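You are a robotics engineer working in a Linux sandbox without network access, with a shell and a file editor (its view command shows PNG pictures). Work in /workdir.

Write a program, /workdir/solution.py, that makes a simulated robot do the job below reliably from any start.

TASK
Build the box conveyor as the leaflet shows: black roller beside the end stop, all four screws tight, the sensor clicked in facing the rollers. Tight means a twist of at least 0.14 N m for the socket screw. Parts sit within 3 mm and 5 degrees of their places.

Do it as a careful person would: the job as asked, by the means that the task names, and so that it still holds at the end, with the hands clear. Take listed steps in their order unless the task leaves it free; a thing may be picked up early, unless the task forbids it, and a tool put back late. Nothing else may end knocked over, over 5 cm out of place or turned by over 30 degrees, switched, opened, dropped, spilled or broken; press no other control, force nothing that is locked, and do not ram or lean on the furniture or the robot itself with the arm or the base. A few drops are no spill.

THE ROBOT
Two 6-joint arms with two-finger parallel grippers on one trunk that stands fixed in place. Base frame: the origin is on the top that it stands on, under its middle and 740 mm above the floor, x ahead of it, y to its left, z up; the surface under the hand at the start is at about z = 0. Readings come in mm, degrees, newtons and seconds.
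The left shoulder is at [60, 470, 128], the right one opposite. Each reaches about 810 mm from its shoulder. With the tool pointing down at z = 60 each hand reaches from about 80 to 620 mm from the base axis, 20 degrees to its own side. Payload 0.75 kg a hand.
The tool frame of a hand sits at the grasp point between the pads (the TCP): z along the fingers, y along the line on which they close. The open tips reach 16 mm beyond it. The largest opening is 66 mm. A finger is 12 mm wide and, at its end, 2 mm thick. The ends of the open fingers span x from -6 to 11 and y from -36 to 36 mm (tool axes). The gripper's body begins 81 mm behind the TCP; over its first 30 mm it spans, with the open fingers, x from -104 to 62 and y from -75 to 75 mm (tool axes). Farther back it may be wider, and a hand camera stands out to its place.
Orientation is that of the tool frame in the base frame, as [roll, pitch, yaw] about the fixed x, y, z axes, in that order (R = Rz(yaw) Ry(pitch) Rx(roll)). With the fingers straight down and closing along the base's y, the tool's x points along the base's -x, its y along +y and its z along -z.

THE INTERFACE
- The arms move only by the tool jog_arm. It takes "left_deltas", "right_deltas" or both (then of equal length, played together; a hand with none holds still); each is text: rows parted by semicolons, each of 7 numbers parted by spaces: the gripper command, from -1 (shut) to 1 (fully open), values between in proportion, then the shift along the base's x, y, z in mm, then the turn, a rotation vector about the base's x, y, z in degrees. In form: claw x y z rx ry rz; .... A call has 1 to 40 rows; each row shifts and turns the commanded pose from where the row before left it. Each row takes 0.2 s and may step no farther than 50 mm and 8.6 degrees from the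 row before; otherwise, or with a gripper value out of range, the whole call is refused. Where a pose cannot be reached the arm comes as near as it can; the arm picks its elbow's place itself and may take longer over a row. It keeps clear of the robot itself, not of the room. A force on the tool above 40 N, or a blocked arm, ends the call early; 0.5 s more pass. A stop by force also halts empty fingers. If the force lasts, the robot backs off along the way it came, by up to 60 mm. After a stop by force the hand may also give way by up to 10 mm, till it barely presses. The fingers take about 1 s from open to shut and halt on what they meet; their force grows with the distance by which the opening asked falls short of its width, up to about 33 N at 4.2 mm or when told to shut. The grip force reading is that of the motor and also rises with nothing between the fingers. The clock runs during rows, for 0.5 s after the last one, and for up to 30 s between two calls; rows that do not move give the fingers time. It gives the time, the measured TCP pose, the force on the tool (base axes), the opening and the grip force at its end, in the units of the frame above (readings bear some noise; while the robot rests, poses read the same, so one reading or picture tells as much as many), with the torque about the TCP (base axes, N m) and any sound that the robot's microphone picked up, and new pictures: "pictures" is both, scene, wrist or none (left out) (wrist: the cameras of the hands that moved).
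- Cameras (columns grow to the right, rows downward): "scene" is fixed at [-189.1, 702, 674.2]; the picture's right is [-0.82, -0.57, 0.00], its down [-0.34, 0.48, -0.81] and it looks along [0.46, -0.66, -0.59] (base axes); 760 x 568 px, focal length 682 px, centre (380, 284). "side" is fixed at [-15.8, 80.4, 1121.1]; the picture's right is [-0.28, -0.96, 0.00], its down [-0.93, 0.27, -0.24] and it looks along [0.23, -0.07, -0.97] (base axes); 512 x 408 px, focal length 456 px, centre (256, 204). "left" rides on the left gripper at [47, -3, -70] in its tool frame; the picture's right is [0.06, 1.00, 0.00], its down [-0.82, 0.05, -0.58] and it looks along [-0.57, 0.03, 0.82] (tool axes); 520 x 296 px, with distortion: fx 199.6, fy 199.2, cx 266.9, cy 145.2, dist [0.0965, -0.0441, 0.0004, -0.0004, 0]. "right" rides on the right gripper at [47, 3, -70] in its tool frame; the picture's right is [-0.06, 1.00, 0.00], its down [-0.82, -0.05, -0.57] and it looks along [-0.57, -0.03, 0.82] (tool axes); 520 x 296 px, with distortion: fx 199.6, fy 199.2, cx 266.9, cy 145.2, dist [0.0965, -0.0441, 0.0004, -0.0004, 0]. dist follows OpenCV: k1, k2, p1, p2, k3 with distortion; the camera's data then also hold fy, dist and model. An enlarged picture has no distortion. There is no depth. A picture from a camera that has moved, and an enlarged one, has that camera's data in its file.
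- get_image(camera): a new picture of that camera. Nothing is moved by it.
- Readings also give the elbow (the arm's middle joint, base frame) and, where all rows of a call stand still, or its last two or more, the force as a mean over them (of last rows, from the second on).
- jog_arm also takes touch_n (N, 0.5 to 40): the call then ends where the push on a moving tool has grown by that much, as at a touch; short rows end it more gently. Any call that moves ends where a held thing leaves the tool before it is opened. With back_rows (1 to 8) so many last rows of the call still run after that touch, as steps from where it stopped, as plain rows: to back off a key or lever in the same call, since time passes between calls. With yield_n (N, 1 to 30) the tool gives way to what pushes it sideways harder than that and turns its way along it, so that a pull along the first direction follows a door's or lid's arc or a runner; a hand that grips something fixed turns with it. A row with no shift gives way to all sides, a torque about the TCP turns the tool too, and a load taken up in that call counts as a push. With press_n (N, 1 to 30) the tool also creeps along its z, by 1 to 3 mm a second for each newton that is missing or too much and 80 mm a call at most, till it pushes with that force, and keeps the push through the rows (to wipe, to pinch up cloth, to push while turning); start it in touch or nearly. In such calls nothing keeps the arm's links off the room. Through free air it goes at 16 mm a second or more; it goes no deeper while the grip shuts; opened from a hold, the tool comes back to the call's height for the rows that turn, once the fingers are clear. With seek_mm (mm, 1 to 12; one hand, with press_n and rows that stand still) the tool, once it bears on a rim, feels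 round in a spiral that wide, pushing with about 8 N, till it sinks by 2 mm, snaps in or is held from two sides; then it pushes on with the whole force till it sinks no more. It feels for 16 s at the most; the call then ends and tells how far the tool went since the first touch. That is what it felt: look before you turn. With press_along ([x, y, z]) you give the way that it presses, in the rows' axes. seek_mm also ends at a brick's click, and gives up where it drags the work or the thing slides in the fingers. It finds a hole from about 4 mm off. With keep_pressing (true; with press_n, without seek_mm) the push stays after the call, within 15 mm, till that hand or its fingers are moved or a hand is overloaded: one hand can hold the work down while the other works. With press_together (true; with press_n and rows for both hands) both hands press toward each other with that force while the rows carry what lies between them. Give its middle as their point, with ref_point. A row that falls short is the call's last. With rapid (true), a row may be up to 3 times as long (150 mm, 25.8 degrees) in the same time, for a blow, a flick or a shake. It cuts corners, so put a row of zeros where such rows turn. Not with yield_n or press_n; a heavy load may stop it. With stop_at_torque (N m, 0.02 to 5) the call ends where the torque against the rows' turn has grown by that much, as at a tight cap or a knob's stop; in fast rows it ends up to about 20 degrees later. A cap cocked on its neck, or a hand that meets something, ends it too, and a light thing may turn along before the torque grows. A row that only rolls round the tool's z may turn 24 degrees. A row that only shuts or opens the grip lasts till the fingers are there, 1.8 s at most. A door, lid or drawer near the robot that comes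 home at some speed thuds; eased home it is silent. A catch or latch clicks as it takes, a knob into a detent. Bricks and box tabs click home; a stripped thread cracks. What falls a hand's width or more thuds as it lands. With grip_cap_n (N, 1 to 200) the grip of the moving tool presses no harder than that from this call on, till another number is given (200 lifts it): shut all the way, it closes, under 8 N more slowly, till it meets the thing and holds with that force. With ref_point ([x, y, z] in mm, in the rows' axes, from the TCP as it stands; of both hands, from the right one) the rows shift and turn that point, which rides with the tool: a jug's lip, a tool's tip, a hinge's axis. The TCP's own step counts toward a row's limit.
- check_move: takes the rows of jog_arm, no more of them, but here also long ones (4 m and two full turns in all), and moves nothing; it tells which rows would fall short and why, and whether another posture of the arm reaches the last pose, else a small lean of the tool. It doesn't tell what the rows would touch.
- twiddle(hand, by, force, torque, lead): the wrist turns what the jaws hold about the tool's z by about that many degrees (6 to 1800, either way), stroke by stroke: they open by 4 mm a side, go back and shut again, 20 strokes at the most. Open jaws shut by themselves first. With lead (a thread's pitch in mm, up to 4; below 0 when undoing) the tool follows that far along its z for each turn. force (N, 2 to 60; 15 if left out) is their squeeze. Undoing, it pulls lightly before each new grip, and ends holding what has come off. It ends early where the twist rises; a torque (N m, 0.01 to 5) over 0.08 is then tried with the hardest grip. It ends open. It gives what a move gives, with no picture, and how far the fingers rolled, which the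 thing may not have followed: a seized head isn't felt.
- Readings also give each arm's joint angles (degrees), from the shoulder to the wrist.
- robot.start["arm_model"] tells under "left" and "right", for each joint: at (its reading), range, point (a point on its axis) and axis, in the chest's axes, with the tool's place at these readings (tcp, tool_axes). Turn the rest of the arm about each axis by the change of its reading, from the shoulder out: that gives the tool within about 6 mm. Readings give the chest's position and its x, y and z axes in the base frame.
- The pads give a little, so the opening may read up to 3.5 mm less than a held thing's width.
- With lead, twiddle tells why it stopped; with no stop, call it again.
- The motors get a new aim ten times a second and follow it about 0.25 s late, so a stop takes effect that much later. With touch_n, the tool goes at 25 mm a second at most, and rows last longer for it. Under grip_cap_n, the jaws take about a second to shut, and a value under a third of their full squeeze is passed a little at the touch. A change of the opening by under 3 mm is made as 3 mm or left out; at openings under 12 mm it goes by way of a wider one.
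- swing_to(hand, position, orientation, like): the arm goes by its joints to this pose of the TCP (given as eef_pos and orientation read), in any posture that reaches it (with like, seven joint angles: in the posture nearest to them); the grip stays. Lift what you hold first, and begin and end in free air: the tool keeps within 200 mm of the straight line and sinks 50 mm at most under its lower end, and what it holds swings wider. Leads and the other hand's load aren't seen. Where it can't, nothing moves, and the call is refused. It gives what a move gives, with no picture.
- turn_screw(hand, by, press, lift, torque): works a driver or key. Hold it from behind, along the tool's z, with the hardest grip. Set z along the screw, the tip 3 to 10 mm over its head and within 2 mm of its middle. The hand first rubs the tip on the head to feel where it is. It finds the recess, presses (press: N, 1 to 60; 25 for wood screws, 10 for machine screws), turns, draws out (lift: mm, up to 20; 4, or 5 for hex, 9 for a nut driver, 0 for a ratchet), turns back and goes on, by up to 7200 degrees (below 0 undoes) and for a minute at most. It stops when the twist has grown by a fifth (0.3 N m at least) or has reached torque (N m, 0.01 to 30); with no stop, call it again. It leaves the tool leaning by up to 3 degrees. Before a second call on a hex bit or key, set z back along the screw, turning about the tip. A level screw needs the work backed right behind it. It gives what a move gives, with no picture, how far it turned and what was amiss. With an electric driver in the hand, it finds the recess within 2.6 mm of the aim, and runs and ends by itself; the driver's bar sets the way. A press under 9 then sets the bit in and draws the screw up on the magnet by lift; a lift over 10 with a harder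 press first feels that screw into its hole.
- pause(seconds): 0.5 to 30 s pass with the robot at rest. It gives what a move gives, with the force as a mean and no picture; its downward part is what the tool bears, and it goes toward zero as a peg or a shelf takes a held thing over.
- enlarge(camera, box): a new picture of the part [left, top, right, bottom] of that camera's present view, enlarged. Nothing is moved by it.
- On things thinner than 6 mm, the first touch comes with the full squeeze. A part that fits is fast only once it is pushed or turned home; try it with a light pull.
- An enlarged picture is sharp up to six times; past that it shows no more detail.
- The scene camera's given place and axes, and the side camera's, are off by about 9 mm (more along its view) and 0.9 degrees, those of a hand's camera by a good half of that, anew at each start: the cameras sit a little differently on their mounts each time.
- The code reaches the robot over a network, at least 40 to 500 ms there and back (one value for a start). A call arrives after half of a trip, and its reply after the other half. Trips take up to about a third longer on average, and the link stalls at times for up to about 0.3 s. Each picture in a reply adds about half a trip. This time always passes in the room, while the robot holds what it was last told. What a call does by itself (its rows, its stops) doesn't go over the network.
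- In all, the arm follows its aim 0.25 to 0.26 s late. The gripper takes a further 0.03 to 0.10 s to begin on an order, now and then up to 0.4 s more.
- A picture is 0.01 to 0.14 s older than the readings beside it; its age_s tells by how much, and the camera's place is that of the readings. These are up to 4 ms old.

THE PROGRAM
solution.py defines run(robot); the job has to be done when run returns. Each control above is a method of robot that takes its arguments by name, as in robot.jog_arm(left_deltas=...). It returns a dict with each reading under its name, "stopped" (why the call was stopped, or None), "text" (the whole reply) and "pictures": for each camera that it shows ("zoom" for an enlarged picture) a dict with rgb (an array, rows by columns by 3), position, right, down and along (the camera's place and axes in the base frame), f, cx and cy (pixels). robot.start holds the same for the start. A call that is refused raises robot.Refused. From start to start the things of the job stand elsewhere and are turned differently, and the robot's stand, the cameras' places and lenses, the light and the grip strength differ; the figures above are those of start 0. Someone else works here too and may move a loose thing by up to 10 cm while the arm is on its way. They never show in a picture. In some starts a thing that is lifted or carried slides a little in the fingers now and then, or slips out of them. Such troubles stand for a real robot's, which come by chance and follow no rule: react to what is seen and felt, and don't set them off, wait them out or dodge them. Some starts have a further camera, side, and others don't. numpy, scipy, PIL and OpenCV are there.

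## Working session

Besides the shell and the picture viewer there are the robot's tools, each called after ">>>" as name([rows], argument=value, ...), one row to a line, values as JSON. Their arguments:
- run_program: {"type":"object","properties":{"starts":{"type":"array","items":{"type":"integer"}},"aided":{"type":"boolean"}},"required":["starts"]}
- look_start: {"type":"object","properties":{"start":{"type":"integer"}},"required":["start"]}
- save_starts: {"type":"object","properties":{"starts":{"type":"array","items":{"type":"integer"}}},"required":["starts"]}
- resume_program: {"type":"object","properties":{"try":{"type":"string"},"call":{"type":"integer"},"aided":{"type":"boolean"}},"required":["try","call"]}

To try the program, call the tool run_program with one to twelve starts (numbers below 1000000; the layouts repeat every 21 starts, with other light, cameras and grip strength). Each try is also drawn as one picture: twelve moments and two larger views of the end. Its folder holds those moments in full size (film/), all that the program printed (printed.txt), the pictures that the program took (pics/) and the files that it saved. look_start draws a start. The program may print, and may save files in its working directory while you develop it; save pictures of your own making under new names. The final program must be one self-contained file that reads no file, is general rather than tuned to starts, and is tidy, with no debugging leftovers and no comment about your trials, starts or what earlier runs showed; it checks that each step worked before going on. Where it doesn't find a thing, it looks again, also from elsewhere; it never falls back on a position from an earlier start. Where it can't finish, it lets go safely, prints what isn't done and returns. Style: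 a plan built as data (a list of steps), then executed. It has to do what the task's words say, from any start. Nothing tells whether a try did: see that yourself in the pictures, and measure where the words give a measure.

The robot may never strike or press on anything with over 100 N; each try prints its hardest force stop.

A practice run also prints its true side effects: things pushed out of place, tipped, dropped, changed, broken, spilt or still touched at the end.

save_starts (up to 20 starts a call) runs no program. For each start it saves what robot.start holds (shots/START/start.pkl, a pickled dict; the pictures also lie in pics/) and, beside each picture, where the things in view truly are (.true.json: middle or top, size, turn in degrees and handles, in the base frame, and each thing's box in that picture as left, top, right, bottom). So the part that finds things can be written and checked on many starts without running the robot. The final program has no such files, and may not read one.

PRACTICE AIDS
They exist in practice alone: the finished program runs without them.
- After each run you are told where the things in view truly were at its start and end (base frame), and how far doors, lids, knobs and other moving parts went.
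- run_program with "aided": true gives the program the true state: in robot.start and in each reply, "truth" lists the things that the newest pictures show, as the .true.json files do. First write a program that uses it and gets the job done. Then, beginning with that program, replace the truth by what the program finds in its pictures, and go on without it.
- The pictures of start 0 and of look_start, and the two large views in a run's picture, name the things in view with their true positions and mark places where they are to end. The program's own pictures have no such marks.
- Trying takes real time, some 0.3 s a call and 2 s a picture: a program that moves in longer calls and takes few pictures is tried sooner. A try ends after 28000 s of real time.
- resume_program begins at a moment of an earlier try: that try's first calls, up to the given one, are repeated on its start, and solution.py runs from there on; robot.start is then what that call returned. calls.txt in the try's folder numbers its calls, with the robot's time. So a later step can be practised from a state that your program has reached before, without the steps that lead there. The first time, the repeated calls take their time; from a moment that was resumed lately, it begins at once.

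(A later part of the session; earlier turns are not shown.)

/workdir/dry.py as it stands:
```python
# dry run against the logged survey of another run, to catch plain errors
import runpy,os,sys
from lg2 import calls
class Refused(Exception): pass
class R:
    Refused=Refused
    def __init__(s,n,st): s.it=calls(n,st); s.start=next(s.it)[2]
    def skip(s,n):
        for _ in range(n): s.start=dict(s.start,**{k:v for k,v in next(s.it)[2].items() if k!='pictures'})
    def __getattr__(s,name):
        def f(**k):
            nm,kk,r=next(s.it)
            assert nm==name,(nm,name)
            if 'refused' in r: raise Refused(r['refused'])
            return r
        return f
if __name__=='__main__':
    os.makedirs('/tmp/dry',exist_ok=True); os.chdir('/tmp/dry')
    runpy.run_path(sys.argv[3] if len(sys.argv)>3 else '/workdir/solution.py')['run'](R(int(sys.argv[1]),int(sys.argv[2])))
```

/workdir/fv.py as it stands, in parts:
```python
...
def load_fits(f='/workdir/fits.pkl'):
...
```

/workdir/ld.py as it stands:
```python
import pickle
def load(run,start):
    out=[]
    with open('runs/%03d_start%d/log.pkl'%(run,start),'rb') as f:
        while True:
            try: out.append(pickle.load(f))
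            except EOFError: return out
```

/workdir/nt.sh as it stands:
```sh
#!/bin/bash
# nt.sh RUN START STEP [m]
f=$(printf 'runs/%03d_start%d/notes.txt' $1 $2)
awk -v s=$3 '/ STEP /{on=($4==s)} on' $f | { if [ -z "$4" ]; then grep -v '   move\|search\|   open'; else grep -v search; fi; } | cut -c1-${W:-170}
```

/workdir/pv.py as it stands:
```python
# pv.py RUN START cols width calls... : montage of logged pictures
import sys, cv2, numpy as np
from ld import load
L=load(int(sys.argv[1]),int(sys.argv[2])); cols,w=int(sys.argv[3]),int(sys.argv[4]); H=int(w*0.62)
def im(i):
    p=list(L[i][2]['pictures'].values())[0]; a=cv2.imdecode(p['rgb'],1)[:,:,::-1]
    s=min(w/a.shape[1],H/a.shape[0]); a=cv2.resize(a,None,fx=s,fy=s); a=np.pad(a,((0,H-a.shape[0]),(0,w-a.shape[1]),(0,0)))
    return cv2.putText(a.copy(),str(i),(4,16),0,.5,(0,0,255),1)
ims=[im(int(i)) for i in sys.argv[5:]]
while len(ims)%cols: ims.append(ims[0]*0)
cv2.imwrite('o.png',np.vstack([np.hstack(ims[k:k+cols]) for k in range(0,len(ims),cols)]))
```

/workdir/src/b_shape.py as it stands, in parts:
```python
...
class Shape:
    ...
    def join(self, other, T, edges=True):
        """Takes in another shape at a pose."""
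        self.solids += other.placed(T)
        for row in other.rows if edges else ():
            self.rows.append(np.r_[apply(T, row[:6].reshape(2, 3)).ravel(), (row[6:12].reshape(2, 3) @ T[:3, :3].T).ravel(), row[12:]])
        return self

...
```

```bash
cd /workdir && cat > q10.py <<'E'
from ld import load
import sys,numpy as np
from scipy.spatial.transform import Rotation
L=load(int(sys.argv[1]),int(sys.argv[2]))
for i,(n,k,r) in enumerate(L):
    if 'left the tool' in r.get('text','') and i>400:
        side='left' if 'left_deltas' in k else 'right'
        j=i
        while L[j-1][0]=='jog_arm' and L[j-1][1].get(side+'_deltas','').startswith('-1'): j-=1
        print(i,' | '.join('%.1f %.1f %.2f %d'%(L[m][2][side+'_eef_pos'][2],L[m][2][side+'_finger_gap'],L[m][2][side+'_wrist_torque'][2],L[m][2][side+'_joint angles'][6]) for m in range(j,i+1)))
E
python3 q10.py 26 7; echo; python3 q10.py 26 1; echo;  python3 q10.py 26 8; grep -h stroke runs/026_start{1,2,8}/notes.txt | cut -d' ' -f5- | cut -c1-110 | grep -v "stroke [3-6]" | head -70
```

```text
562 79.3 12.2 0.01 -141 | 79.5 12.2 0.12 -134 | 79.3 11.8 0.17 -126 | 79.2 11.5 0.19 -118 | 79.4 11.5 0.08 -110 | 79.5 11.8 0.14 -102 | 79.5 12.0 0.26 -94 | 79.5 12.2 0.25 -87 | 81.3 0.0 0.02 -78
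625 78.0 12.2 0.01 -142 | 78.0 12.2 0.12 -134 | 78.2 11.8 0.13 -126 | 78.1 11.5 0.17 -119 | 78.1 11.5 0.08 -111 | 78.2 11.8 0.12 -103 | 78.4 12.0 0.29 -95 | 78.4 12.0 0.35 -87 | 79.2 11.2 0.29 -79 | 81.5 0.0 0.02 -71
685 81.4 12.2 0.05 -141 | 81.4 12.0 0.11 -133 | 81.5 11.5 0.07 -125 | 81.3 10.8 -0.01 -118 | 81.5 10.7 0.22 -110 | 81.4 11.1 0.26 -102 | 81.3 11.4 0.23 -94 | 81.9 8.7 0.18 -86 | 81.5 0.0 0.00 -84
725 79.1 12.2 0.02 -141 | 79.0 12.2 0.07 -133 | 79.2 11.8 0.17 -125 | 79.1 11.5 0.12 -117 | 79.3 11.5 0.17 -109 | 79.2 11.8 0.18 -102 | 79.1 12.0 0.25 -94 | 79.1 12.2 0.23 -86 | 81.2 0.0 -0.02 -77
784 80.1 12.2 -0.01 -141 | 80.1 12.2 0.07 -133 | 80.2 11.8 0.19 -126 | 80.8 10.9 0.01 -117 | 80.8 10.7 0.20 -110 | 80.7 11.1 0.26 -103 | 80.6 11.5 0.19 -94 | 80.8 11.8 0.31 -86 | 81.2 0.0 0.03 -78
828 78.3 12.3 0.00 -141 | 78.7 12.2 0.11 -134 | 78.9 11.8 0.16 -126 | 79.0 11.7 0.20 -118 | 79.0 11.5 0.23 -110 | 79.1 11.7 0.12 -102 | 79.2 12.0 0.24 -94 | 79.2 12.2 0.20 -86 | 79.8 11.5 0.24 -78 | 81.8 0.0 0.03 -69
870 79.3 12.3 -0.02 -141 | 79.5 12.2 0.11 -134 | 79.4 12.0 0.14 -126 | 79.4 11.5 0.17 -118 | 79.3 11.5 0.17 -110 | 79.4 11.5 0.17 -102 | 79.4 11.8 0.19 -94 | 79.6 12.0 0.33 -86 | 80.7 7.9 0.18 -78 | 81.2 0.0 0.01 -77
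913 77.6 12.3 -0.02 -141 | 77.7 12.2 0.08 -134 | 77.9 12.0 0.09 -126 | 77.9 11.5 0.13 -118 | 77.7 11.5 0.19 -110 | 78.0 11.7 0.18 -102 | 77.7 11.8 0.27 -95 | 78.1 11.8 0.28 -87 | 78.0 11.1 0.25 -78 | 79.5 0.0 0.04 -70
974 79.9 12.3 -0.05 -141 | 80.2 12.2 0.10 -134 | 80.1 12.0 0.17 -126 | 80.1 11.7 0.21 -118 | 80.5 11.1 0.29 -111 | 80.6 11.1 0.28 -103 | 80.6 11.5 0.25 -94 | 80.9 11.8 0.34 -86 | 80.8 6.3 0.16 -79 | 81.0 0.0 -0.02 -71

728 81.2 12.0 0.03 154 | 81.2 12.2 0.15 131 | 81.6 10.5 0.08 107 | 81.6 7.2 -0.05 82 | 81.8 0.0 0.01 58
751 79.4 11.7 0.02 154 | 79.3 12.1 0.23 131 | 79.1 10.0 0.10 107 | 78.9 6.0 0.05 82 | 79.5 0.0 -0.04 59
775 78.7 11.4 -0.02 153 | 78.8 12.0 0.27 130 | 78.9 10.1 -0.03 106 | 78.9 6.6 0.00 82 | 79.1 1.2 0.05 58 | 79.3 0.0 -0.07 55
796 80.3 11.4 0.03 153 | 80.4 11.4 -0.04 130 | 80.4 0.0 0.02 106
817 81.4 10.7 0.02 153 | 82.8 7.8 -0.03 130 | 83.4 0.0 -0.02 127
839 81.9 10.5 0.08 153 | 81.9 11.8 0.30 130 | 81.7 9.9 0.11 106 | 82.0 0.0 0.00 81
863 79.6 11.4 -0.04 153 | 79.8 12.0 0.25 130 | 79.7 10.4 -0.06 105 | 80.0 6.5 -0.14 81 | 79.9 0.7 0.06 58 | 80.2 0.0 0.00 56
886 80.3 11.4 -0.02 153 | 80.4 12.0 0.21 130 | 80.1 10.4 -0.02 105 | 80.3 6.6 -0.11 81 | 80.2 0.0 -0.01 57

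402 36.1 26.2 0.18 -49 | 75.9 26.2 0.42 -48 | 118.9 0.0 0.01 -41
744 80.3 12.2 -0.02 147 | 80.5 12.2 0.12 123 | 80.3 11.6 0.13 100 | 80.6 12.2 0.15 76 | 80.6 11.9 0.10 52 | 80.6 11.9 0.07 28 | 80.4 11.9 0.07 3 | 80.6 11.6 0.13 -20 | 79.8 5.8 -0.01 -44 | 80.6 0.0 0.02 -68
936 80.8 12.2 -0.02 -141 | 81.0 12.2 0.05 -117 | 80.8 12.2 0.11 -93 | 81.4 12.2 0.04 -69 | 82.1 10.5 0.19 -46 | 82.2 11.9 0.12 -21 | 82.3 8.2 0.13 2 | 82.4 0.0 0.00 26
stroke 2.00 z 2.30 1.20 0.07 -0.02 0.05 0.07 0.06 0.01 0.03 0.08 0.03 0.05 0.06 0.06
stroke 2.00 z 3.10 2.30 0.01 0.03 0.05 0.04 0.01 0.06 0.04 -0.00 0.07 -0.02 0.02 -0.02
stroke 2.00 z 1.50 1.60 0.16 0.19
stroke 1.40 z 0.30 1.20 0.13 0.15 0.19 0.19 0.30 0.29 0.18 0.21 0.19
stroke 1.40 z 1.40 2.10 0.14 0.18 0.24 0.23 0.31 0.31 0.25 0.24 0.18
stroke 2.35 z 0.10 0.50 0.08 0.03
stroke 2.56 z 2.20 1.10 0.02 0.07
stroke 2.00 z 0.40 0.60 0.24 0.20
stroke 1.40 z 2.80 3.30 0.36 0.32 0.22 0.19 0.12 0.03 -0.04 0.33 0.30
stroke 1.40 z 3.00 3.70 0.35 0.27 0.22 0.14 0.09 0.05 -0.02 0.20 0.34
stroke 2.68 z 3.40 2.90 0.03 0.09
stroke 2.31 z 3.20 2.40 -0.01 0.06
stroke 2.00 z 1.70 1.10 -0.00 0.10 0.03 -0.02 0.03 0.02 0.07 0.09 0.09 0.10 0.08 0.11
stroke 2.00 z 1.20 1.10 0.03 0.02 0.08 0.11 0.20 0.08 0.07 0.01 0.18
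stroke 1.40 z 3.00 3.80 0.38 0.35 0.32 0.15 0.11 0.10 -0.00 0.12 0.33
stroke 1.40 z 0.10 1.10 0.23 0.22 0.33 0.23 0.13 0.22 0.21 0.20 0.16
stroke 2.57 z 1.60 1.00 -0.04 0.06
stroke 2.00 z 2.40 3.00 0.00 0.31 0.06 0.15
stroke 1.40 z 1.60 2.10 0.23 0.16 0.11 0.15 0.18 0.20 0.15 0.26 0.25
stroke 1.40 z 2.00 2.40 0.30 0.21 0.13 0.18 0.14 0.15 0.18 0.27 0.24
stroke 2.00 z 1.00 0.20 0.08 0.09 0.03 0.02 0.04 -0.00 0.02 0.04 -0.04 0.08 0.02 0.08
stroke 2.00 z 2.00 2.40 0.28 0.06 0.34
stroke 1.40 z 1.60 2.50 0.25 0.24 0.29 0.22 0.20 0.22 0.16 0.29 0.17
stroke 1.40 z 1.30 2.00 0.14 0.20 0.25 0.23 0.23 0.11 0.13 0.20 0.20
stroke 2.32 z 2.10 1.10 0.06 0.05
stroke 2.00 z 1.60 1.60 0.25 0.25
stroke 1.40 z 4.10 4.50 0.14 0.08 0.01 0.28 0.31 0.26 0.23 0.23 0.13
stroke 1.40 z 1.90 3.10 0.15 0.15 0.18 0.19 0.20 0.22 0.27 0.18 0.14
stroke 2.00 z 2.30 2.00 0.03 0.08 0.05 0.09 0.05 -0.00 0.08 0.10 0.05 0.04 0.06 0.03
stroke 2.00 z 2.00 1.70 0.03 0.04 0.08 0.04 0.04 0.11 0.08 0.03 0.07 0.04 0.01 0.01
stroke 2.00 z 1.20 1.60 0.03 0.12 0.12 0.19 0.07 0.14
stroke 1.40 z 4.10 5.10 0.00 0.12 0.29 0.25 0.23 0.23 0.22 0.09 0.10
stroke 1.40 z 0.30 0.90 0.05 0.07 0.13 0.16 0.20 0.18 0.20 0.16 0.17
stroke 2.00 z 2.40 4.20 0.12 0.08 0.18 -0.00 0.21
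stroke 1.40 z 0.50 1.50 0.20 0.22 0.12 0.13 0.17 0.19 0.13 0.18 0.21
stroke 1.40 z 1.70 2.90 0.14 0.15 0.23 0.13 0.15 0.16 0.14 0.16 0.19
stroke 2.36 z 2.00 1.60 -0.01 0.09
stroke 2.00 z 0.70 0.70 -0.01 0.07 0.02 0.03 -0.00 0.00 0.01 -0.01 0.05 0.12 -0.02 0.01
stroke 2.00 z 2.30 2.20 0.15 0.17
stroke 1.40 z 1.00 2.90 0.10 0.18 0.14 0.19 0.18 0.20 0.36 0.40 0.27
stroke 1.40 z 1.20 2.70 0.19 0.13 0.12 0.20 0.12 0.20 0.24 0.37 0.19
stroke 2.00 z 2.60 3.10 0.13 0.05 0.04 -0.00 -0.03 0.01 -0.00 0.06 0.10 0.09 0.04 -0.01
stroke 2.00 z 0.60 0.10 0.04 0.08 0.03 0.00 0.12 -0.03 0.02 0.10 0.11 0.08 -0.02 0.11
stroke 2.00 z 3.10 4.40 0.19 0.01 0.27
stroke 1.40 z 2.60 3.80 0.16 0.19 0.18 0.20 0.07 -0.01 0.11 0.04 0.32
stroke 1.40 z 0.50 2.40 0.17 0.24 0.28 0.21 0.13 0.06 0.11 0.11 0.13
```

```bash
cd /workdir && W=190 ./nt.sh 26 7 13 | grep -v REFUSED | head -22; grep -h "STEP\|!!" runs/026_start8/notes.txt | sed -n 10,14p; W=190 ./nt.sh 26 8 9 | head -20; python3 - <<'E'
from ld import load
for s in (1,2,6,7,8):
    L=load(26,s)
    print(s,[(i,r['heard']) for i,(n,k,r) in enumerate(L) if 'heard' in r], [max(r.get(h+'_grip_force',0) for n,k,r in L) for h in ('left','right')])
E
```

```text
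1040 1403s STEP 13 set screw 2
1040 1403s  plan right screw 190.2 -301.6 15.4 cost 12 tilt 27 hold 7 0 21 -0 -148 -0 open 28 spot False
1045 1418s   confirm True screw 190.6 -304.1 13.7 err 8.6 -0.1 -4.3 fits scr:0.65/120/1.0
1048 1421s   confirm True screw 190.2 -304.3 13.2 err 8.2 -0.3 -4.8 fits scr:0.66/137/1.0
1058 1438s   measure True seat 1.6 -2.4 42.2 ends 1.2 -0.4 -0.1 hold 5.3 0.1 18.7 0.5 -155.3 2.3 err 7.0 6.2 -1.9 S 377.3 113.7 q 56 36 -3 59 3 0.76/106 fra:0.84/361/1.0
1061 1440s   measure True seat -0.7 1.5 18.9 ends 0.2 -0.3 -0.0 hold 5.2 -0.2 19.3 0.2 -156.9 2.0 err 6.8 7.5 -2.2 S 377.3 113.8 q 68 16 -5 74 2 0.80/123 fra:0.83/352/1.0
1070 1456s   measure False seat 0.1 0.6 45.2 ends 0.3 -0.2 -0.0 hold 5.2 -0.2 19.3 0.2 -156.9 2.0 err 8.9 10.7 12.1 S 377.3 113.8 q 73 0 -5 84 3 0.30/222 fra:0.28/222/1.0
1073 1472s   measure True tool 137.3 53.9 79.1 hold 3.5 -0.4 17.2 0.4 -157.6 1.5 err 5.1 4.9 -4.2 S 377.4 113.8 q 50 49 -3 83 -54 0.72/170 fra:0.85/128/1.0
1080 1485s   confirm False screw 140.3 53.7 13.2 err 20.3 6.7 8.2 fits scr:0.43/184/1.0
1080 1485s !! set screw 2: the screw is not where it was
1087 1503s  plan left screw 124.9 47.7 5.9 cost 14 tilt 34 hold 9 0 20 -0 -132 -0 open 21 spot False
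1089 1509s !! set screw 2: row 13 steps farther than a row can; nothing moved
1089 1509s  plan left screw 124.9 47.7 5.9 cost 14 tilt 34 hold 9 0 20 -0 -132 -0 open 21 spot False
1091 1511s !! set screw 2: row 13 steps farther than a row can; nothing moved
1091 1511s  plan left screw 124.9 47.7 5.9 cost 14 tilt 34 hold 9 0 20 -0 -132 -0 open 21 spot False
1093 1513s !! set screw 2: row 13 steps farther than a row can; nothing moved
1093 1513s  plan left screw 124.9 47.7 5.9 cost 14 tilt 34 hold 9 0 20 -0 -132 -0 open 21 spot False
1095 1515s !! set screw 2: row 13 steps farther than a row can; nothing moved
1095 1515s  plan left screw 124.9 47.7 5.9 cost 14 tilt 34 hold 9 0 20 -0 -132 -0 open 21 spot False
1097 1517s !! set screw 2: row 13 steps farther than a row can; nothing moved
1097 1517s  plan left screw 124.9 47.7 5.9 cost 14 tilt 34 hold 9 0 20 -0 -132 -0 open 21 spot False
1099 1519s !! set screw 2: row 13 steps farther than a row can; nothing moved
284 409s STEP 9 seat rail 1
349 503s !! seat rail 1: the rail is not where it was
386 557s STEP 10 seat rail 2
402 586s !! seat rail 2: the left arm was stopped: stopped in row 7 (left hand): the held thing left the tool; the commanded pose is now the measured one
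444 633s STEP 11 set screw 1
284 409s STEP 9 seat rail 1
284 409s  plan left rail 491.7 70.5 20.7 cost 5 tilt 24 hold 9 0 19 0 156 0 open 41 spot False
287 417s   confirm True rail 492.1 76.2 24.2 err -2.9 14.2 5.2 fits rai:0.84/224/1.0
289 419s   confirm True rail 492.0 76.1 24.2 err -3.0 14.1 5.2 fits rai:0.83/154/1.0
299 429s   measure True seat -2.1 -0.8 26.3 ends -0.0 -0.2 -3.4 hold 7.6 0.2 21.1 -0.2 155.1 0.2 err -3.0 11.5 1.3 S 368.9 40.4 q 34 76 -15 50 -131 0.83/276 fra:0.81/266/1.0
303 431s   measure True seat 0.5 -0.9 10.6 ends -0.0 -1.0 -0.8 hold 8.1 -0.0 21.4 -0.2 154.9 0.1 err -3.0 10.9 0.6 S 368.9 40.4 q 35 78 -17 46 -129 0.83/270 fra:0.82/298/1.0
314 446s   measure True seat -2.5 -0.2 29.7 ends -0.0 1.1 -3.0 hold 7.4 0.4 20.8 0.1 154.5 0.1 err -3.4 12.0 -0.3 S 368.9 40.5 q 33 77 -16 49 -131 0.83/276 fra:0.79/217/1.0
318 448s   measure True seat 0.0 -0.3 10.7 ends -0.0 -0.0 -1.6 hold 7.3 0.1 21.7 0.1 154.2 0.2 err -3.5 11.5 0.7 S 368.8 40.5 q 34 78 -18 46 -128 0.82/271 fra:0.83/220/1.0
327 462s   measure True seat -0.3 -0.1 30.5 ends -0.0 -0.7 -2.6 hold 7.5 0.2 20.4 0.2 153.6 0.2 err -3.3 11.8 -0.5 S 368.8 40.5 q 33 77 -17 49 -129 0.82/276 fra:0.80/200/1.0
331 464s   measure True seat -0.3 0.6 10.0 ends -0.0 0.4 -2.5 hold 7.7 0.2 21.1 0.3 153.2 0.3 err -3.6 11.8 0.1 S 368.8 40.5 q 34 79 -18 45 -127 0.82/268 fra:0.81/140/1.0
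339 479s   measure True seat -1.0 0.1 17.4 ends -0.0 -0.4 -1.3 hold 7.5 0.4 20.3 0.2 152.7 0.2 err -4.2 11.5 0.4 S 368.8 40.5 q 34 79 -19 45 -126 0.85/128 fra:0.78/139/1.0
342 490s   measure True tool 99.9 99.3 267.3 hold 6.7 -0.6 21.1 0.3 153.3 0.1 err -2.6 -6.5 -2.7 S 368.8 40.6 q 34 45 -3 124 -14 0.86/128 fra:0.84/135/1.0
349 503s   confirm False rail 97.6 100.7 120.3 err -4.4 0.7 113.3 fits rai:0.58/141/0.8
349 503s !! seat rail 1: the rail is not where it was
354 518s  plan right rail 98.3 101.1 7.0 cost 8 tilt 24 hold 0 0 20 0 156 0 open 41 spot False
358 531s   confirm True rail 96.9 100.5 7.0 err -5.1 0.5 -0.0 fits rai:0.88/152/1.0
360 532s   confirm True rail 97.0 100.5 6.9 err -5.0 0.5 -0.1 fits rai:0.88/154/1.0
370 544s   measure True seat 1.4 1.2 23.9 ends -0.0 0.0 0.8 hold -1.4 -0.4 19.2 -0.3 156.3 -0.1 err -2.1 6.2 0.9 S 368.8 40.6 q 48 51 15 64 142 0.87/269 fra:0.86/94/1.0
374 546s   measure True seat 0.0 -0.5 13.1 ends -0.0 -0.3 1.9 hold -0.3 -0.1 18.3 -0.2 156.1 -0.1 err -2.7 6.5 0.1 S 368.8 40.6 q 49 52 15 63 141 0.86/264 fra:0.85/89/1.0
382 552s   measure True seat -1.0 0.1 -0.0 ends -0.0 0.3 0.8 hold -0.4 0.2 17.9 0.0 155.5 -0.2 err -3.1 6.6 0.0 S 368.8 40.6 q 50 55 16 59 140 0.87/265 fra:0.87/212/1.0
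1 [] [33.7, 33.8]
2 [] [33.6, 33.5]
6 [] [33.5, 33.4]
7 [] [25.7, 26.0]
8 [(346, 'thud')] [27.6, 27.8]
```

```bash
cd /workdir && W=150 ./nt.sh 26 8 9 m | sed -n 13,42p; python3 sy.py 26 8 "guide rail" | sed -n 1,30p | cut -c1-150; cat sy.py
```

```text
295 426s    move l tool 489.7 92.5 76.7 miss -2.1 1.3 -6.4 F 2 -1 -13 
296 429s    move l seat -2.5 -1.0 28.7 ends -0.0 0.1 -1.6 miss -1.0 2.3 -1.6 F 2 -0 3 
299 429s   measure True seat -2.1 -0.8 26.3 ends -0.0 -0.2 -3.4 hold 7.6 0.2 21.1 -0.2 155.1 0.2 err -3.0 11.5 1.3 S 368.9 40.4 q 34 76 -15 50 -131 0.
300 431s    move l seat 0.1 -0.8 11.1 ends -0.0 -0.7 -0.3 miss -0.8 -0.1 -1.3 F 1 -2 4 
303 431s   measure True seat 0.5 -0.9 10.6 ends -0.0 -1.0 -0.8 hold 8.1 -0.0 21.4 -0.2 154.9 0.1 err -3.0 10.9 0.6 S 368.9 40.4 q 35 78 -17 46 -129 0.
304 433s    move l seat 0.1 0.6 10.2 ends -0.0 -0.7 -0.1 miss 0.7 -0.1 -1.4 F 12 -15 -6 
305 434s    move l seat -0.1 0.6 10.0 ends -0.0 -0.4 -0.2 miss 0.7 0.1 -1.5 F 14 -16 -5 
306 435s    move l seat 0.1 0.4 10.1 ends -0.0 -0.4 -0.2 miss 0.4 -0.1 -0.2 F 13 -15 -6 
307 436s    move l seat 2.7 0.3 9.3 ends -0.0 -1.2 2.9 miss 0.3 -2.4 7.7 F 4 -2 11 
308 440s    move l seat 2.3 1.7 9.3 ends -0.0 -0.3 2.2 miss 1.4 -2.2 8.0 F 11 -15 -1 
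309 444s    move l seat 2.7 1.6 9.2 ends -0.0 0.5 2.4 miss 1.3 -2.6 7.8 F 12 -16 -0 
310 445s    move l seat -0.5 0.8 17.2 ends -0.0 0.3 -0.9 miss 0.7 0.4 -1.2 F 2 -1 -12 
311 446s    move l seat -1.6 0.6 29.7 ends -0.0 0.4 -1.6 miss 0.5 1.4 -0.6 F 2 -2 -12 
314 446s   measure True seat -2.5 -0.2 29.7 ends -0.0 1.1 -3.0 hold 7.4 0.4 20.8 0.1 154.5 0.1 err -3.4 12.0 -0.3 S 368.9 40.5 q 33 77 -16 49 -131 0.8
315 448s    move l seat -0.3 -0.8 11.6 ends -0.0 -0.1 -1.0 miss -0.7 0.2 -0.8 F 2 -2 3 
318 448s   measure True seat 0.0 -0.3 10.7 ends -0.0 -0.0 -1.6 hold 7.3 0.1 21.7 0.1 154.2 0.2 err -3.5 11.5 0.7 S 368.8 40.5 q 34 78 -18 46 -128 0.82
319 450s    move l seat 0.4 -0.7 8.9 ends -0.0 -0.3 -1.0 miss -0.8 -0.5 -1.2 F 10 -13 -7 
320 452s    move l seat 2.8 1.0 8.1 ends -0.0 -0.2 3.3 miss 0.9 -2.4 6.5 F 5 -5 14 
321 456s    move l seat 2.1 1.6 8.4 ends -0.0 -0.3 2.1 miss 1.4 -1.9 7.0 F 11 -14 -1 
322 460s    move l seat 2.2 1.6 8.3 ends -0.0 0.0 2.7 miss 1.4 -1.9 6.8 F 12 -14 -2 
323 461s    move l seat -0.4 -0.1 16.9 ends -0.0 -0.7 -0.3 miss -0.0 0.5 -1.6 F 1 -1 -13 
324 462s    move l seat 0.1 -0.0 29.3 ends -0.0 -0.9 -0.7 miss 0.1 -0.2 -1.2 F 2 -2 -13 
327 462s   measure True seat -0.3 -0.1 30.5 ends -0.0 -0.7 -2.6 hold 7.5 0.2 20.4 0.2 153.6 0.2 err -3.3 11.8 -0.5 S 368.8 40.5 q 33 77 -17 49 -129 0.
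328 464s    move l seat -0.9 0.7 10.6 ends -0.0 0.3 -1.3 miss 0.6 0.7 -1.7 F -0 -2 3 
331 464s   measure True seat -0.3 0.6 10.0 ends -0.0 0.4 -2.5 hold 7.7 0.2 21.1 0.3 153.2 0.3 err -3.6 11.8 0.1 S 368.8 40.5 q 34 79 -18 45 -127 0.82/
332 466s    move l seat 0.0 1.0 9.9 ends -0.0 -0.7 -0.2 miss 1.0 -0.0 -1.6 F 13 -16 -5 
333 467s    move l seat -0.1 0.8 9.6 ends -0.0 0.0 0.0 miss 0.8 0.2 -1.9 F 14 -14 -7 
334 468s    move l seat -0.2 0.7 9.8 ends -0.0 0.0 0.0 miss 0.7 0.2 -0.5 F 12 -13 -7 
335 470s    move l seat 2.6 0.8 8.8 ends -0.0 0.7 2.6 miss 0.6 -2.4 7.3 F 3 -1 12 
336 474s    move l seat 1.7 1.6 9.1 ends -0.0 0.1 2.4 miss 1.3 -1.6 7.7 F 12 -15 -1 
295 guide rail [494.0, 64.0, 57.0] -92.0 1
296 guide rail [371.0, 31.0, 82.0] -90.0 3
300 guide rail [371.0, 29.0, 67.0] -90.0 3
304 guide rail [372.0, 30.0, 66.0] -90.0 3
306 guide rail [372.0, 30.0, 67.0] -90.0 3
307 guide rail [372.0, 27.0, 66.0] -90.0 2
308 guide rail [374.0, 27.0, 66.0] -90.0 0
310 guide rail [373.0, 30.0, 74.0] -90.0 1
311 guide rail [372.0, 31.0, 86.0] -90.0 1
313 guide rail [372.0, 31.0, 87.0] -90.0 1
315 guide rail [372.0, 29.0, 68.0] -90.0 1
317 guide rail [372.0, 29.0, 67.0] -90.0 1
319 guide rail [371.0, 29.0, 67.0] -90.0 0
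320 guide rail [373.0, 26.0, 66.0] -90.0 0
321 guide rail [374.0, 27.0, 66.0] -90.0 0
323 guide rail [372.0, 30.0, 74.0] -90.0 1
324 guide rail [372.0, 29.0, 87.0] -90.0 1
326 guide rail [372.0, 29.0, 88.0] -90.0 1
328 guide rail [373.0, 30.0, 67.0] -90.0 1
330 guide rail [373.0, 29.0, 67.0] -90.0 1
332 guide rail [373.0, 30.0, 67.0] -90.0 0
335 guide rail [373.0, 27.0, 66.0] -90.0 0
336 guide rail [374.0, 28.0, 66.0] -90.0 1
337 guide rail [374.0, 27.0, 66.0] -90.0 0
338 guide rail [373.0, 30.0, 74.0] -90.0 1
340 guide rail [94.0, 146.0, 259.0] 108.0 0
341 guide rail [97.0, 120.0, 254.0] 108.0 2
343 guide rail [97.0, 119.0, 255.0] 108.0 2
344 guide rail [96.0, 119.0, 255.0] 108.0 2
345 guide rail [98.0, 100.0, 134.0] 108.0 1
import sys, numpy as np
from ld import load
L = load(int(sys.argv[1]), int(sys.argv[2])); last = {}
for i, (n, k, r) in enumerate(L):
    if r.get('sound'): print(i, 'SOUND', r['sound'])
    for t in r.get('truth') or []:
        if t['name'] in sys.argv[3:] and 'centre' in t and t['centre'][2] > 50:
            key = (round(t['centre'][0] / 30), round(t['centre'][1] / 30)); v = (t['centre'], t['yaw'], t['tilt'])
            if last.get(key) != v: print(i, t['name'], *v)
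            last[key] = v
```

```bash
cd /workdir && cat rp.py | head -40; python3 pv.py 26 8 2 760 286 301 302 303
```

```text
# replay a run with its own source (from the last saved state before the first wanted call); dump the refine calls at the wanted call numbers
import sys,os,re,glob,pickle,numpy as np
from dry import R
from lg2 import rdir
class Done(BaseException): pass
n,st=int(sys.argv[1]),int(sys.argv[2]); want=[tuple(map(int,(a.split('-')*2)[:2])) for a in sys.argv[3:]]
os.makedirs('/tmp/dry%d'%st,exist_ok=True); os.chdir('/tmp/dry%d'%st)
G={'__name__':'sol','__file__':rdir(n,st)+'/src.py'}; exec(compile(open(G['__file__']).read(),'src.py','exec'),G)
states=[(int(re.findall(r'_(\d+)\.pkl',f)[0]),f) for f in glob.glob(rdir(n,st)+'/state*.pkl') if 'end' not in f]
states=sorted(s for s in states if s[0]<min(a for a,b in want)); robot=R(n,st); base=0
if states: base,G['RESUME']=states[-1]; robot.skip(base)
f0=G['refine']; out=[]; only=os.environ.get('KIND')
def refine(kind,views,guess,cover,blockers,start=None,**k):
    f=f0(kind,views,guess,cover,blockers,start,**k); c=G['REC'][0].n+base
    if c>max(b for a,b in want): raise Done
    if any(a<=c<=b for a,b in want) and (not only or kind.name.startswith(only)) and len(views)<=int(os.environ.get('NV',9)) and (not os.environ.get('ZOOM') or views[-1].f>300):
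        out.append(dict(call=c,kind=kind.name,length=kind.length,fuzz=kind.shape.fuzz,rows=list(kind.shape.rows),solids=list(kind.shape.solids),guess=guess,cover=cover,blockers=blockers,start=start,T=f.T,share=f.share,count=f.count,fill=f.fill,truth=G['REC'][0].truth,
            views=[dict(rgb=v.rgb.astype(np.float16),f=v.f,centre=v.centre,T=v.T,blind=v.blind,tool=v.tool) for v in views]))
    return f
G['refine']=refine; G['save_state']=lambda *a:None
try: G['run'](robot)
except Done: pass
pickle.dump(out,open(os.environ.get('OUT','/workdir/fits.pkl'),'wb')); print([(i,o['call'],o['kind'][:3],round(float(o['share']),2)) for i,o in enumerate(out)][:60])Traceback (most recent call last):
  File "/workdir/pv.py", line 9, in <module>
    ims=[im(int(i)) for i in sys.argv[5:]]
         ~~^^^^^^^^
  File "/workdir/pv.py", line 6, in im
    p=list(L[i][2]['pictures'].values())[0]; a=cv2.imdecode(p['rgb'],1)[:,:,::-1]
      ~~~~~~~~~~~~~~~~~~~~~~~~~~~~~~~~~~^^^
IndexError: list index out of range
```

View /workdir/o.png

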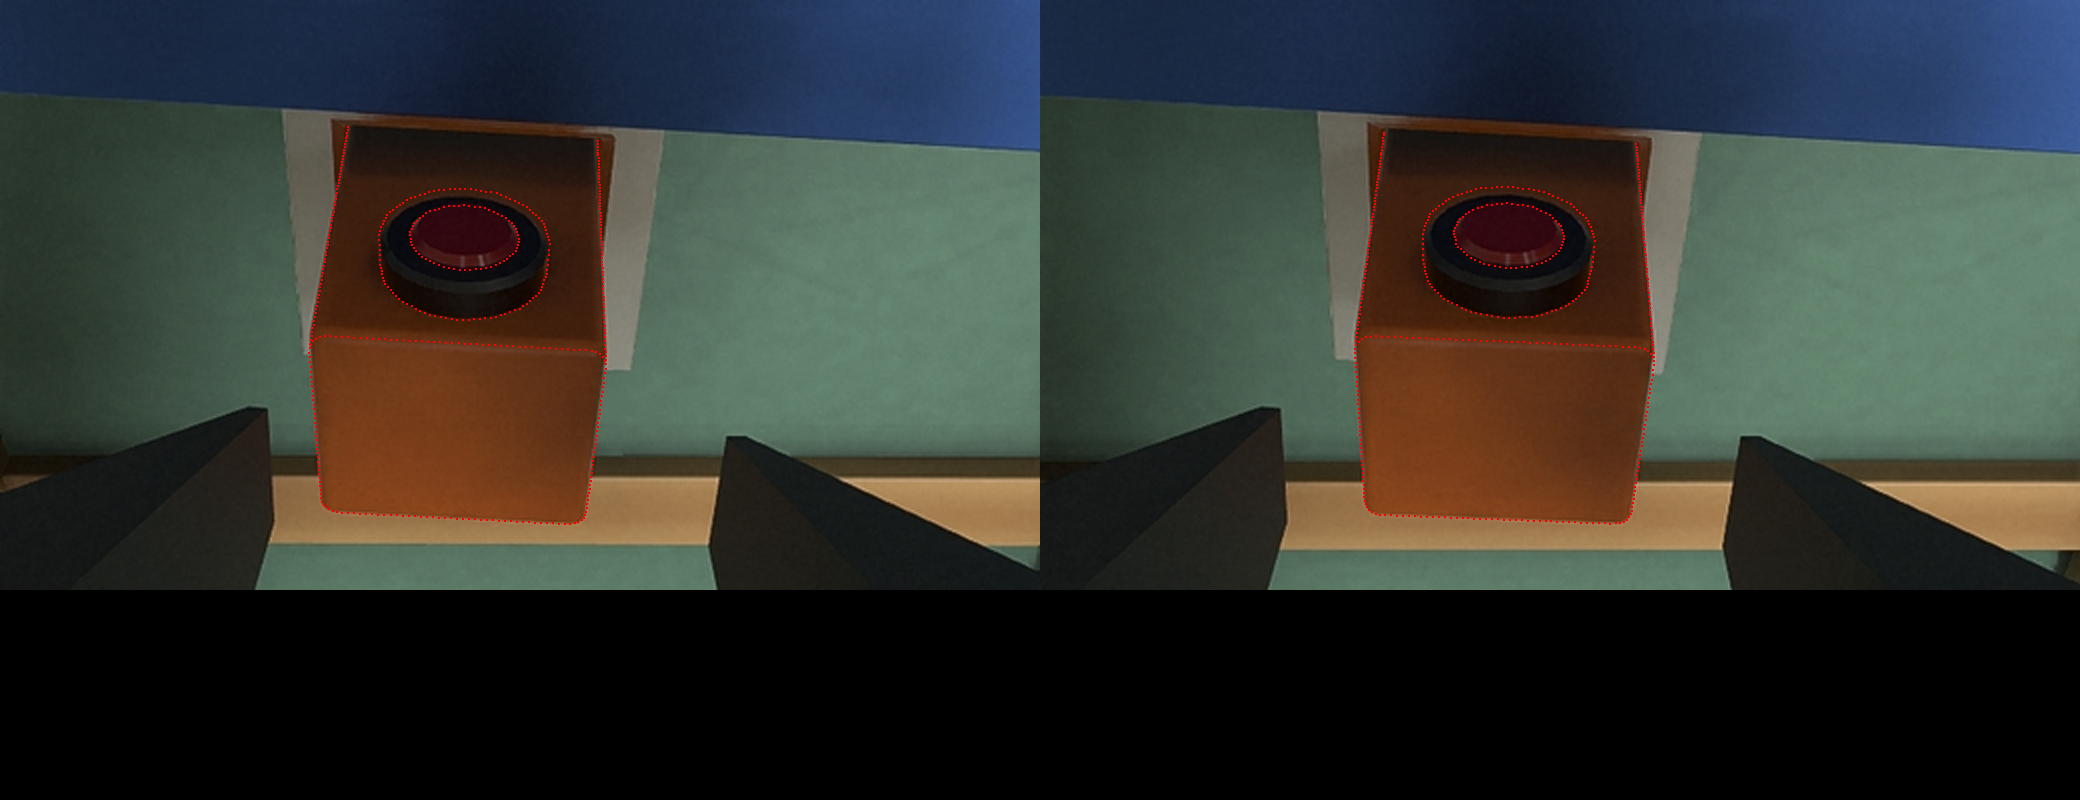

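```bash
cd /workdir && cat fv.py; KIND=rail python3 rp.py 26 8 287 303
```

```text
from dev import *
def load_fits(f='/workdir/fits.pkl'):
    F=pickle.load(open(f,'rb'))
    for o in F:
        vs=[]
        for d in o['views']:
            v=View(dict(rgb=d['rgb'].astype(np.float32),f=d['f'],cx=d['centre'][0]+.5,cy=d['centre'][1]+.5),d['T']); v.blind=d['blind']; v.tool=d['tool']; vs.append(v)
        o['views']=vs; o['shape']=Shape(o.get('fuzz',.12)); o['shape'].rows=o['rows']; o['shape'].solids=o['solids']
        o['K']={(k.name,round(k.length)):k for k in LARGE+(SCREW,)}.get((o['kind'],round(o['length'])))
    return F
def show(F,idx,out='/workdir/v/a.png',cols=3,gain=1.0):
    ims=[];lab=[]
    for i in idx:
        o=F[i]
        for v in o['views']:
            img=np.clip(v.rgb[...,::-1]*gain,0,255).astype(np.uint8); img[v.blind]=img[v.blind]//2+(30,0,0)
            im=draw(v,[(o['shape'],o['T']),(o['shape'],o['guess'])][::-1],1,o['blockers'],img)
            k=min(520/im.shape[1],300/im.shape[0]); ims.append(im if k>=1 else cv2.resize(im,None,fx=k,fy=k,interpolation=cv2.INTER_AREA)); lab.append('%d c%d %s %.2f'%(i,o['call'],o['kind'],o['share']))
    mont(ims,out,cols,1,lab)
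if __name__=='__main__':
    import sys; F=load_fits(); show(F,list(map(int,sys.argv[1:])) or range(len(F)))
[(0, 287, 'rai', 0.88), (1, 287, 'rai', 0.84), (2, 287, 'rai', 0.88), (3, 287, 'rai', 0.84), (4, 303, 'rai', 0.83)]
```

```bash
cd /workdir && python3 fv.py 0 3 4 && python3 - <<'E'
from fv import *
F=load_fits()
for i in (0,1,2,3,4): print(F[i]['T'][:3,3],F[i]['count'],F[i]['share'], np.sqrt(np.diag(F[i]['cover'])))
E
```

```text
[491.73  69.33  23.16] 155.29846399002201 0.8805401270733517 [8. 6. 6. 6. 2. 3.]
[492.28  76.53  24.32] 223.65050796565492 0.8399968467654848 [8. 6. 6. 6. 2. 3.]
[491.73  69.24  23.28] 155.05168679022742 0.8805067064610951 [8. 6. 6. 6. 2. 3.]
[492.14  76.15  24.26] 224.15994730836786 0.8403122338336064 [11.38  8.57  8.54  8.49  2.84  4.25]
[368.28  39.71  68.07] 270.67227945502975 0.8275157531384147 [2.87 0.54 2.33 1.   4.   1.  ]
```

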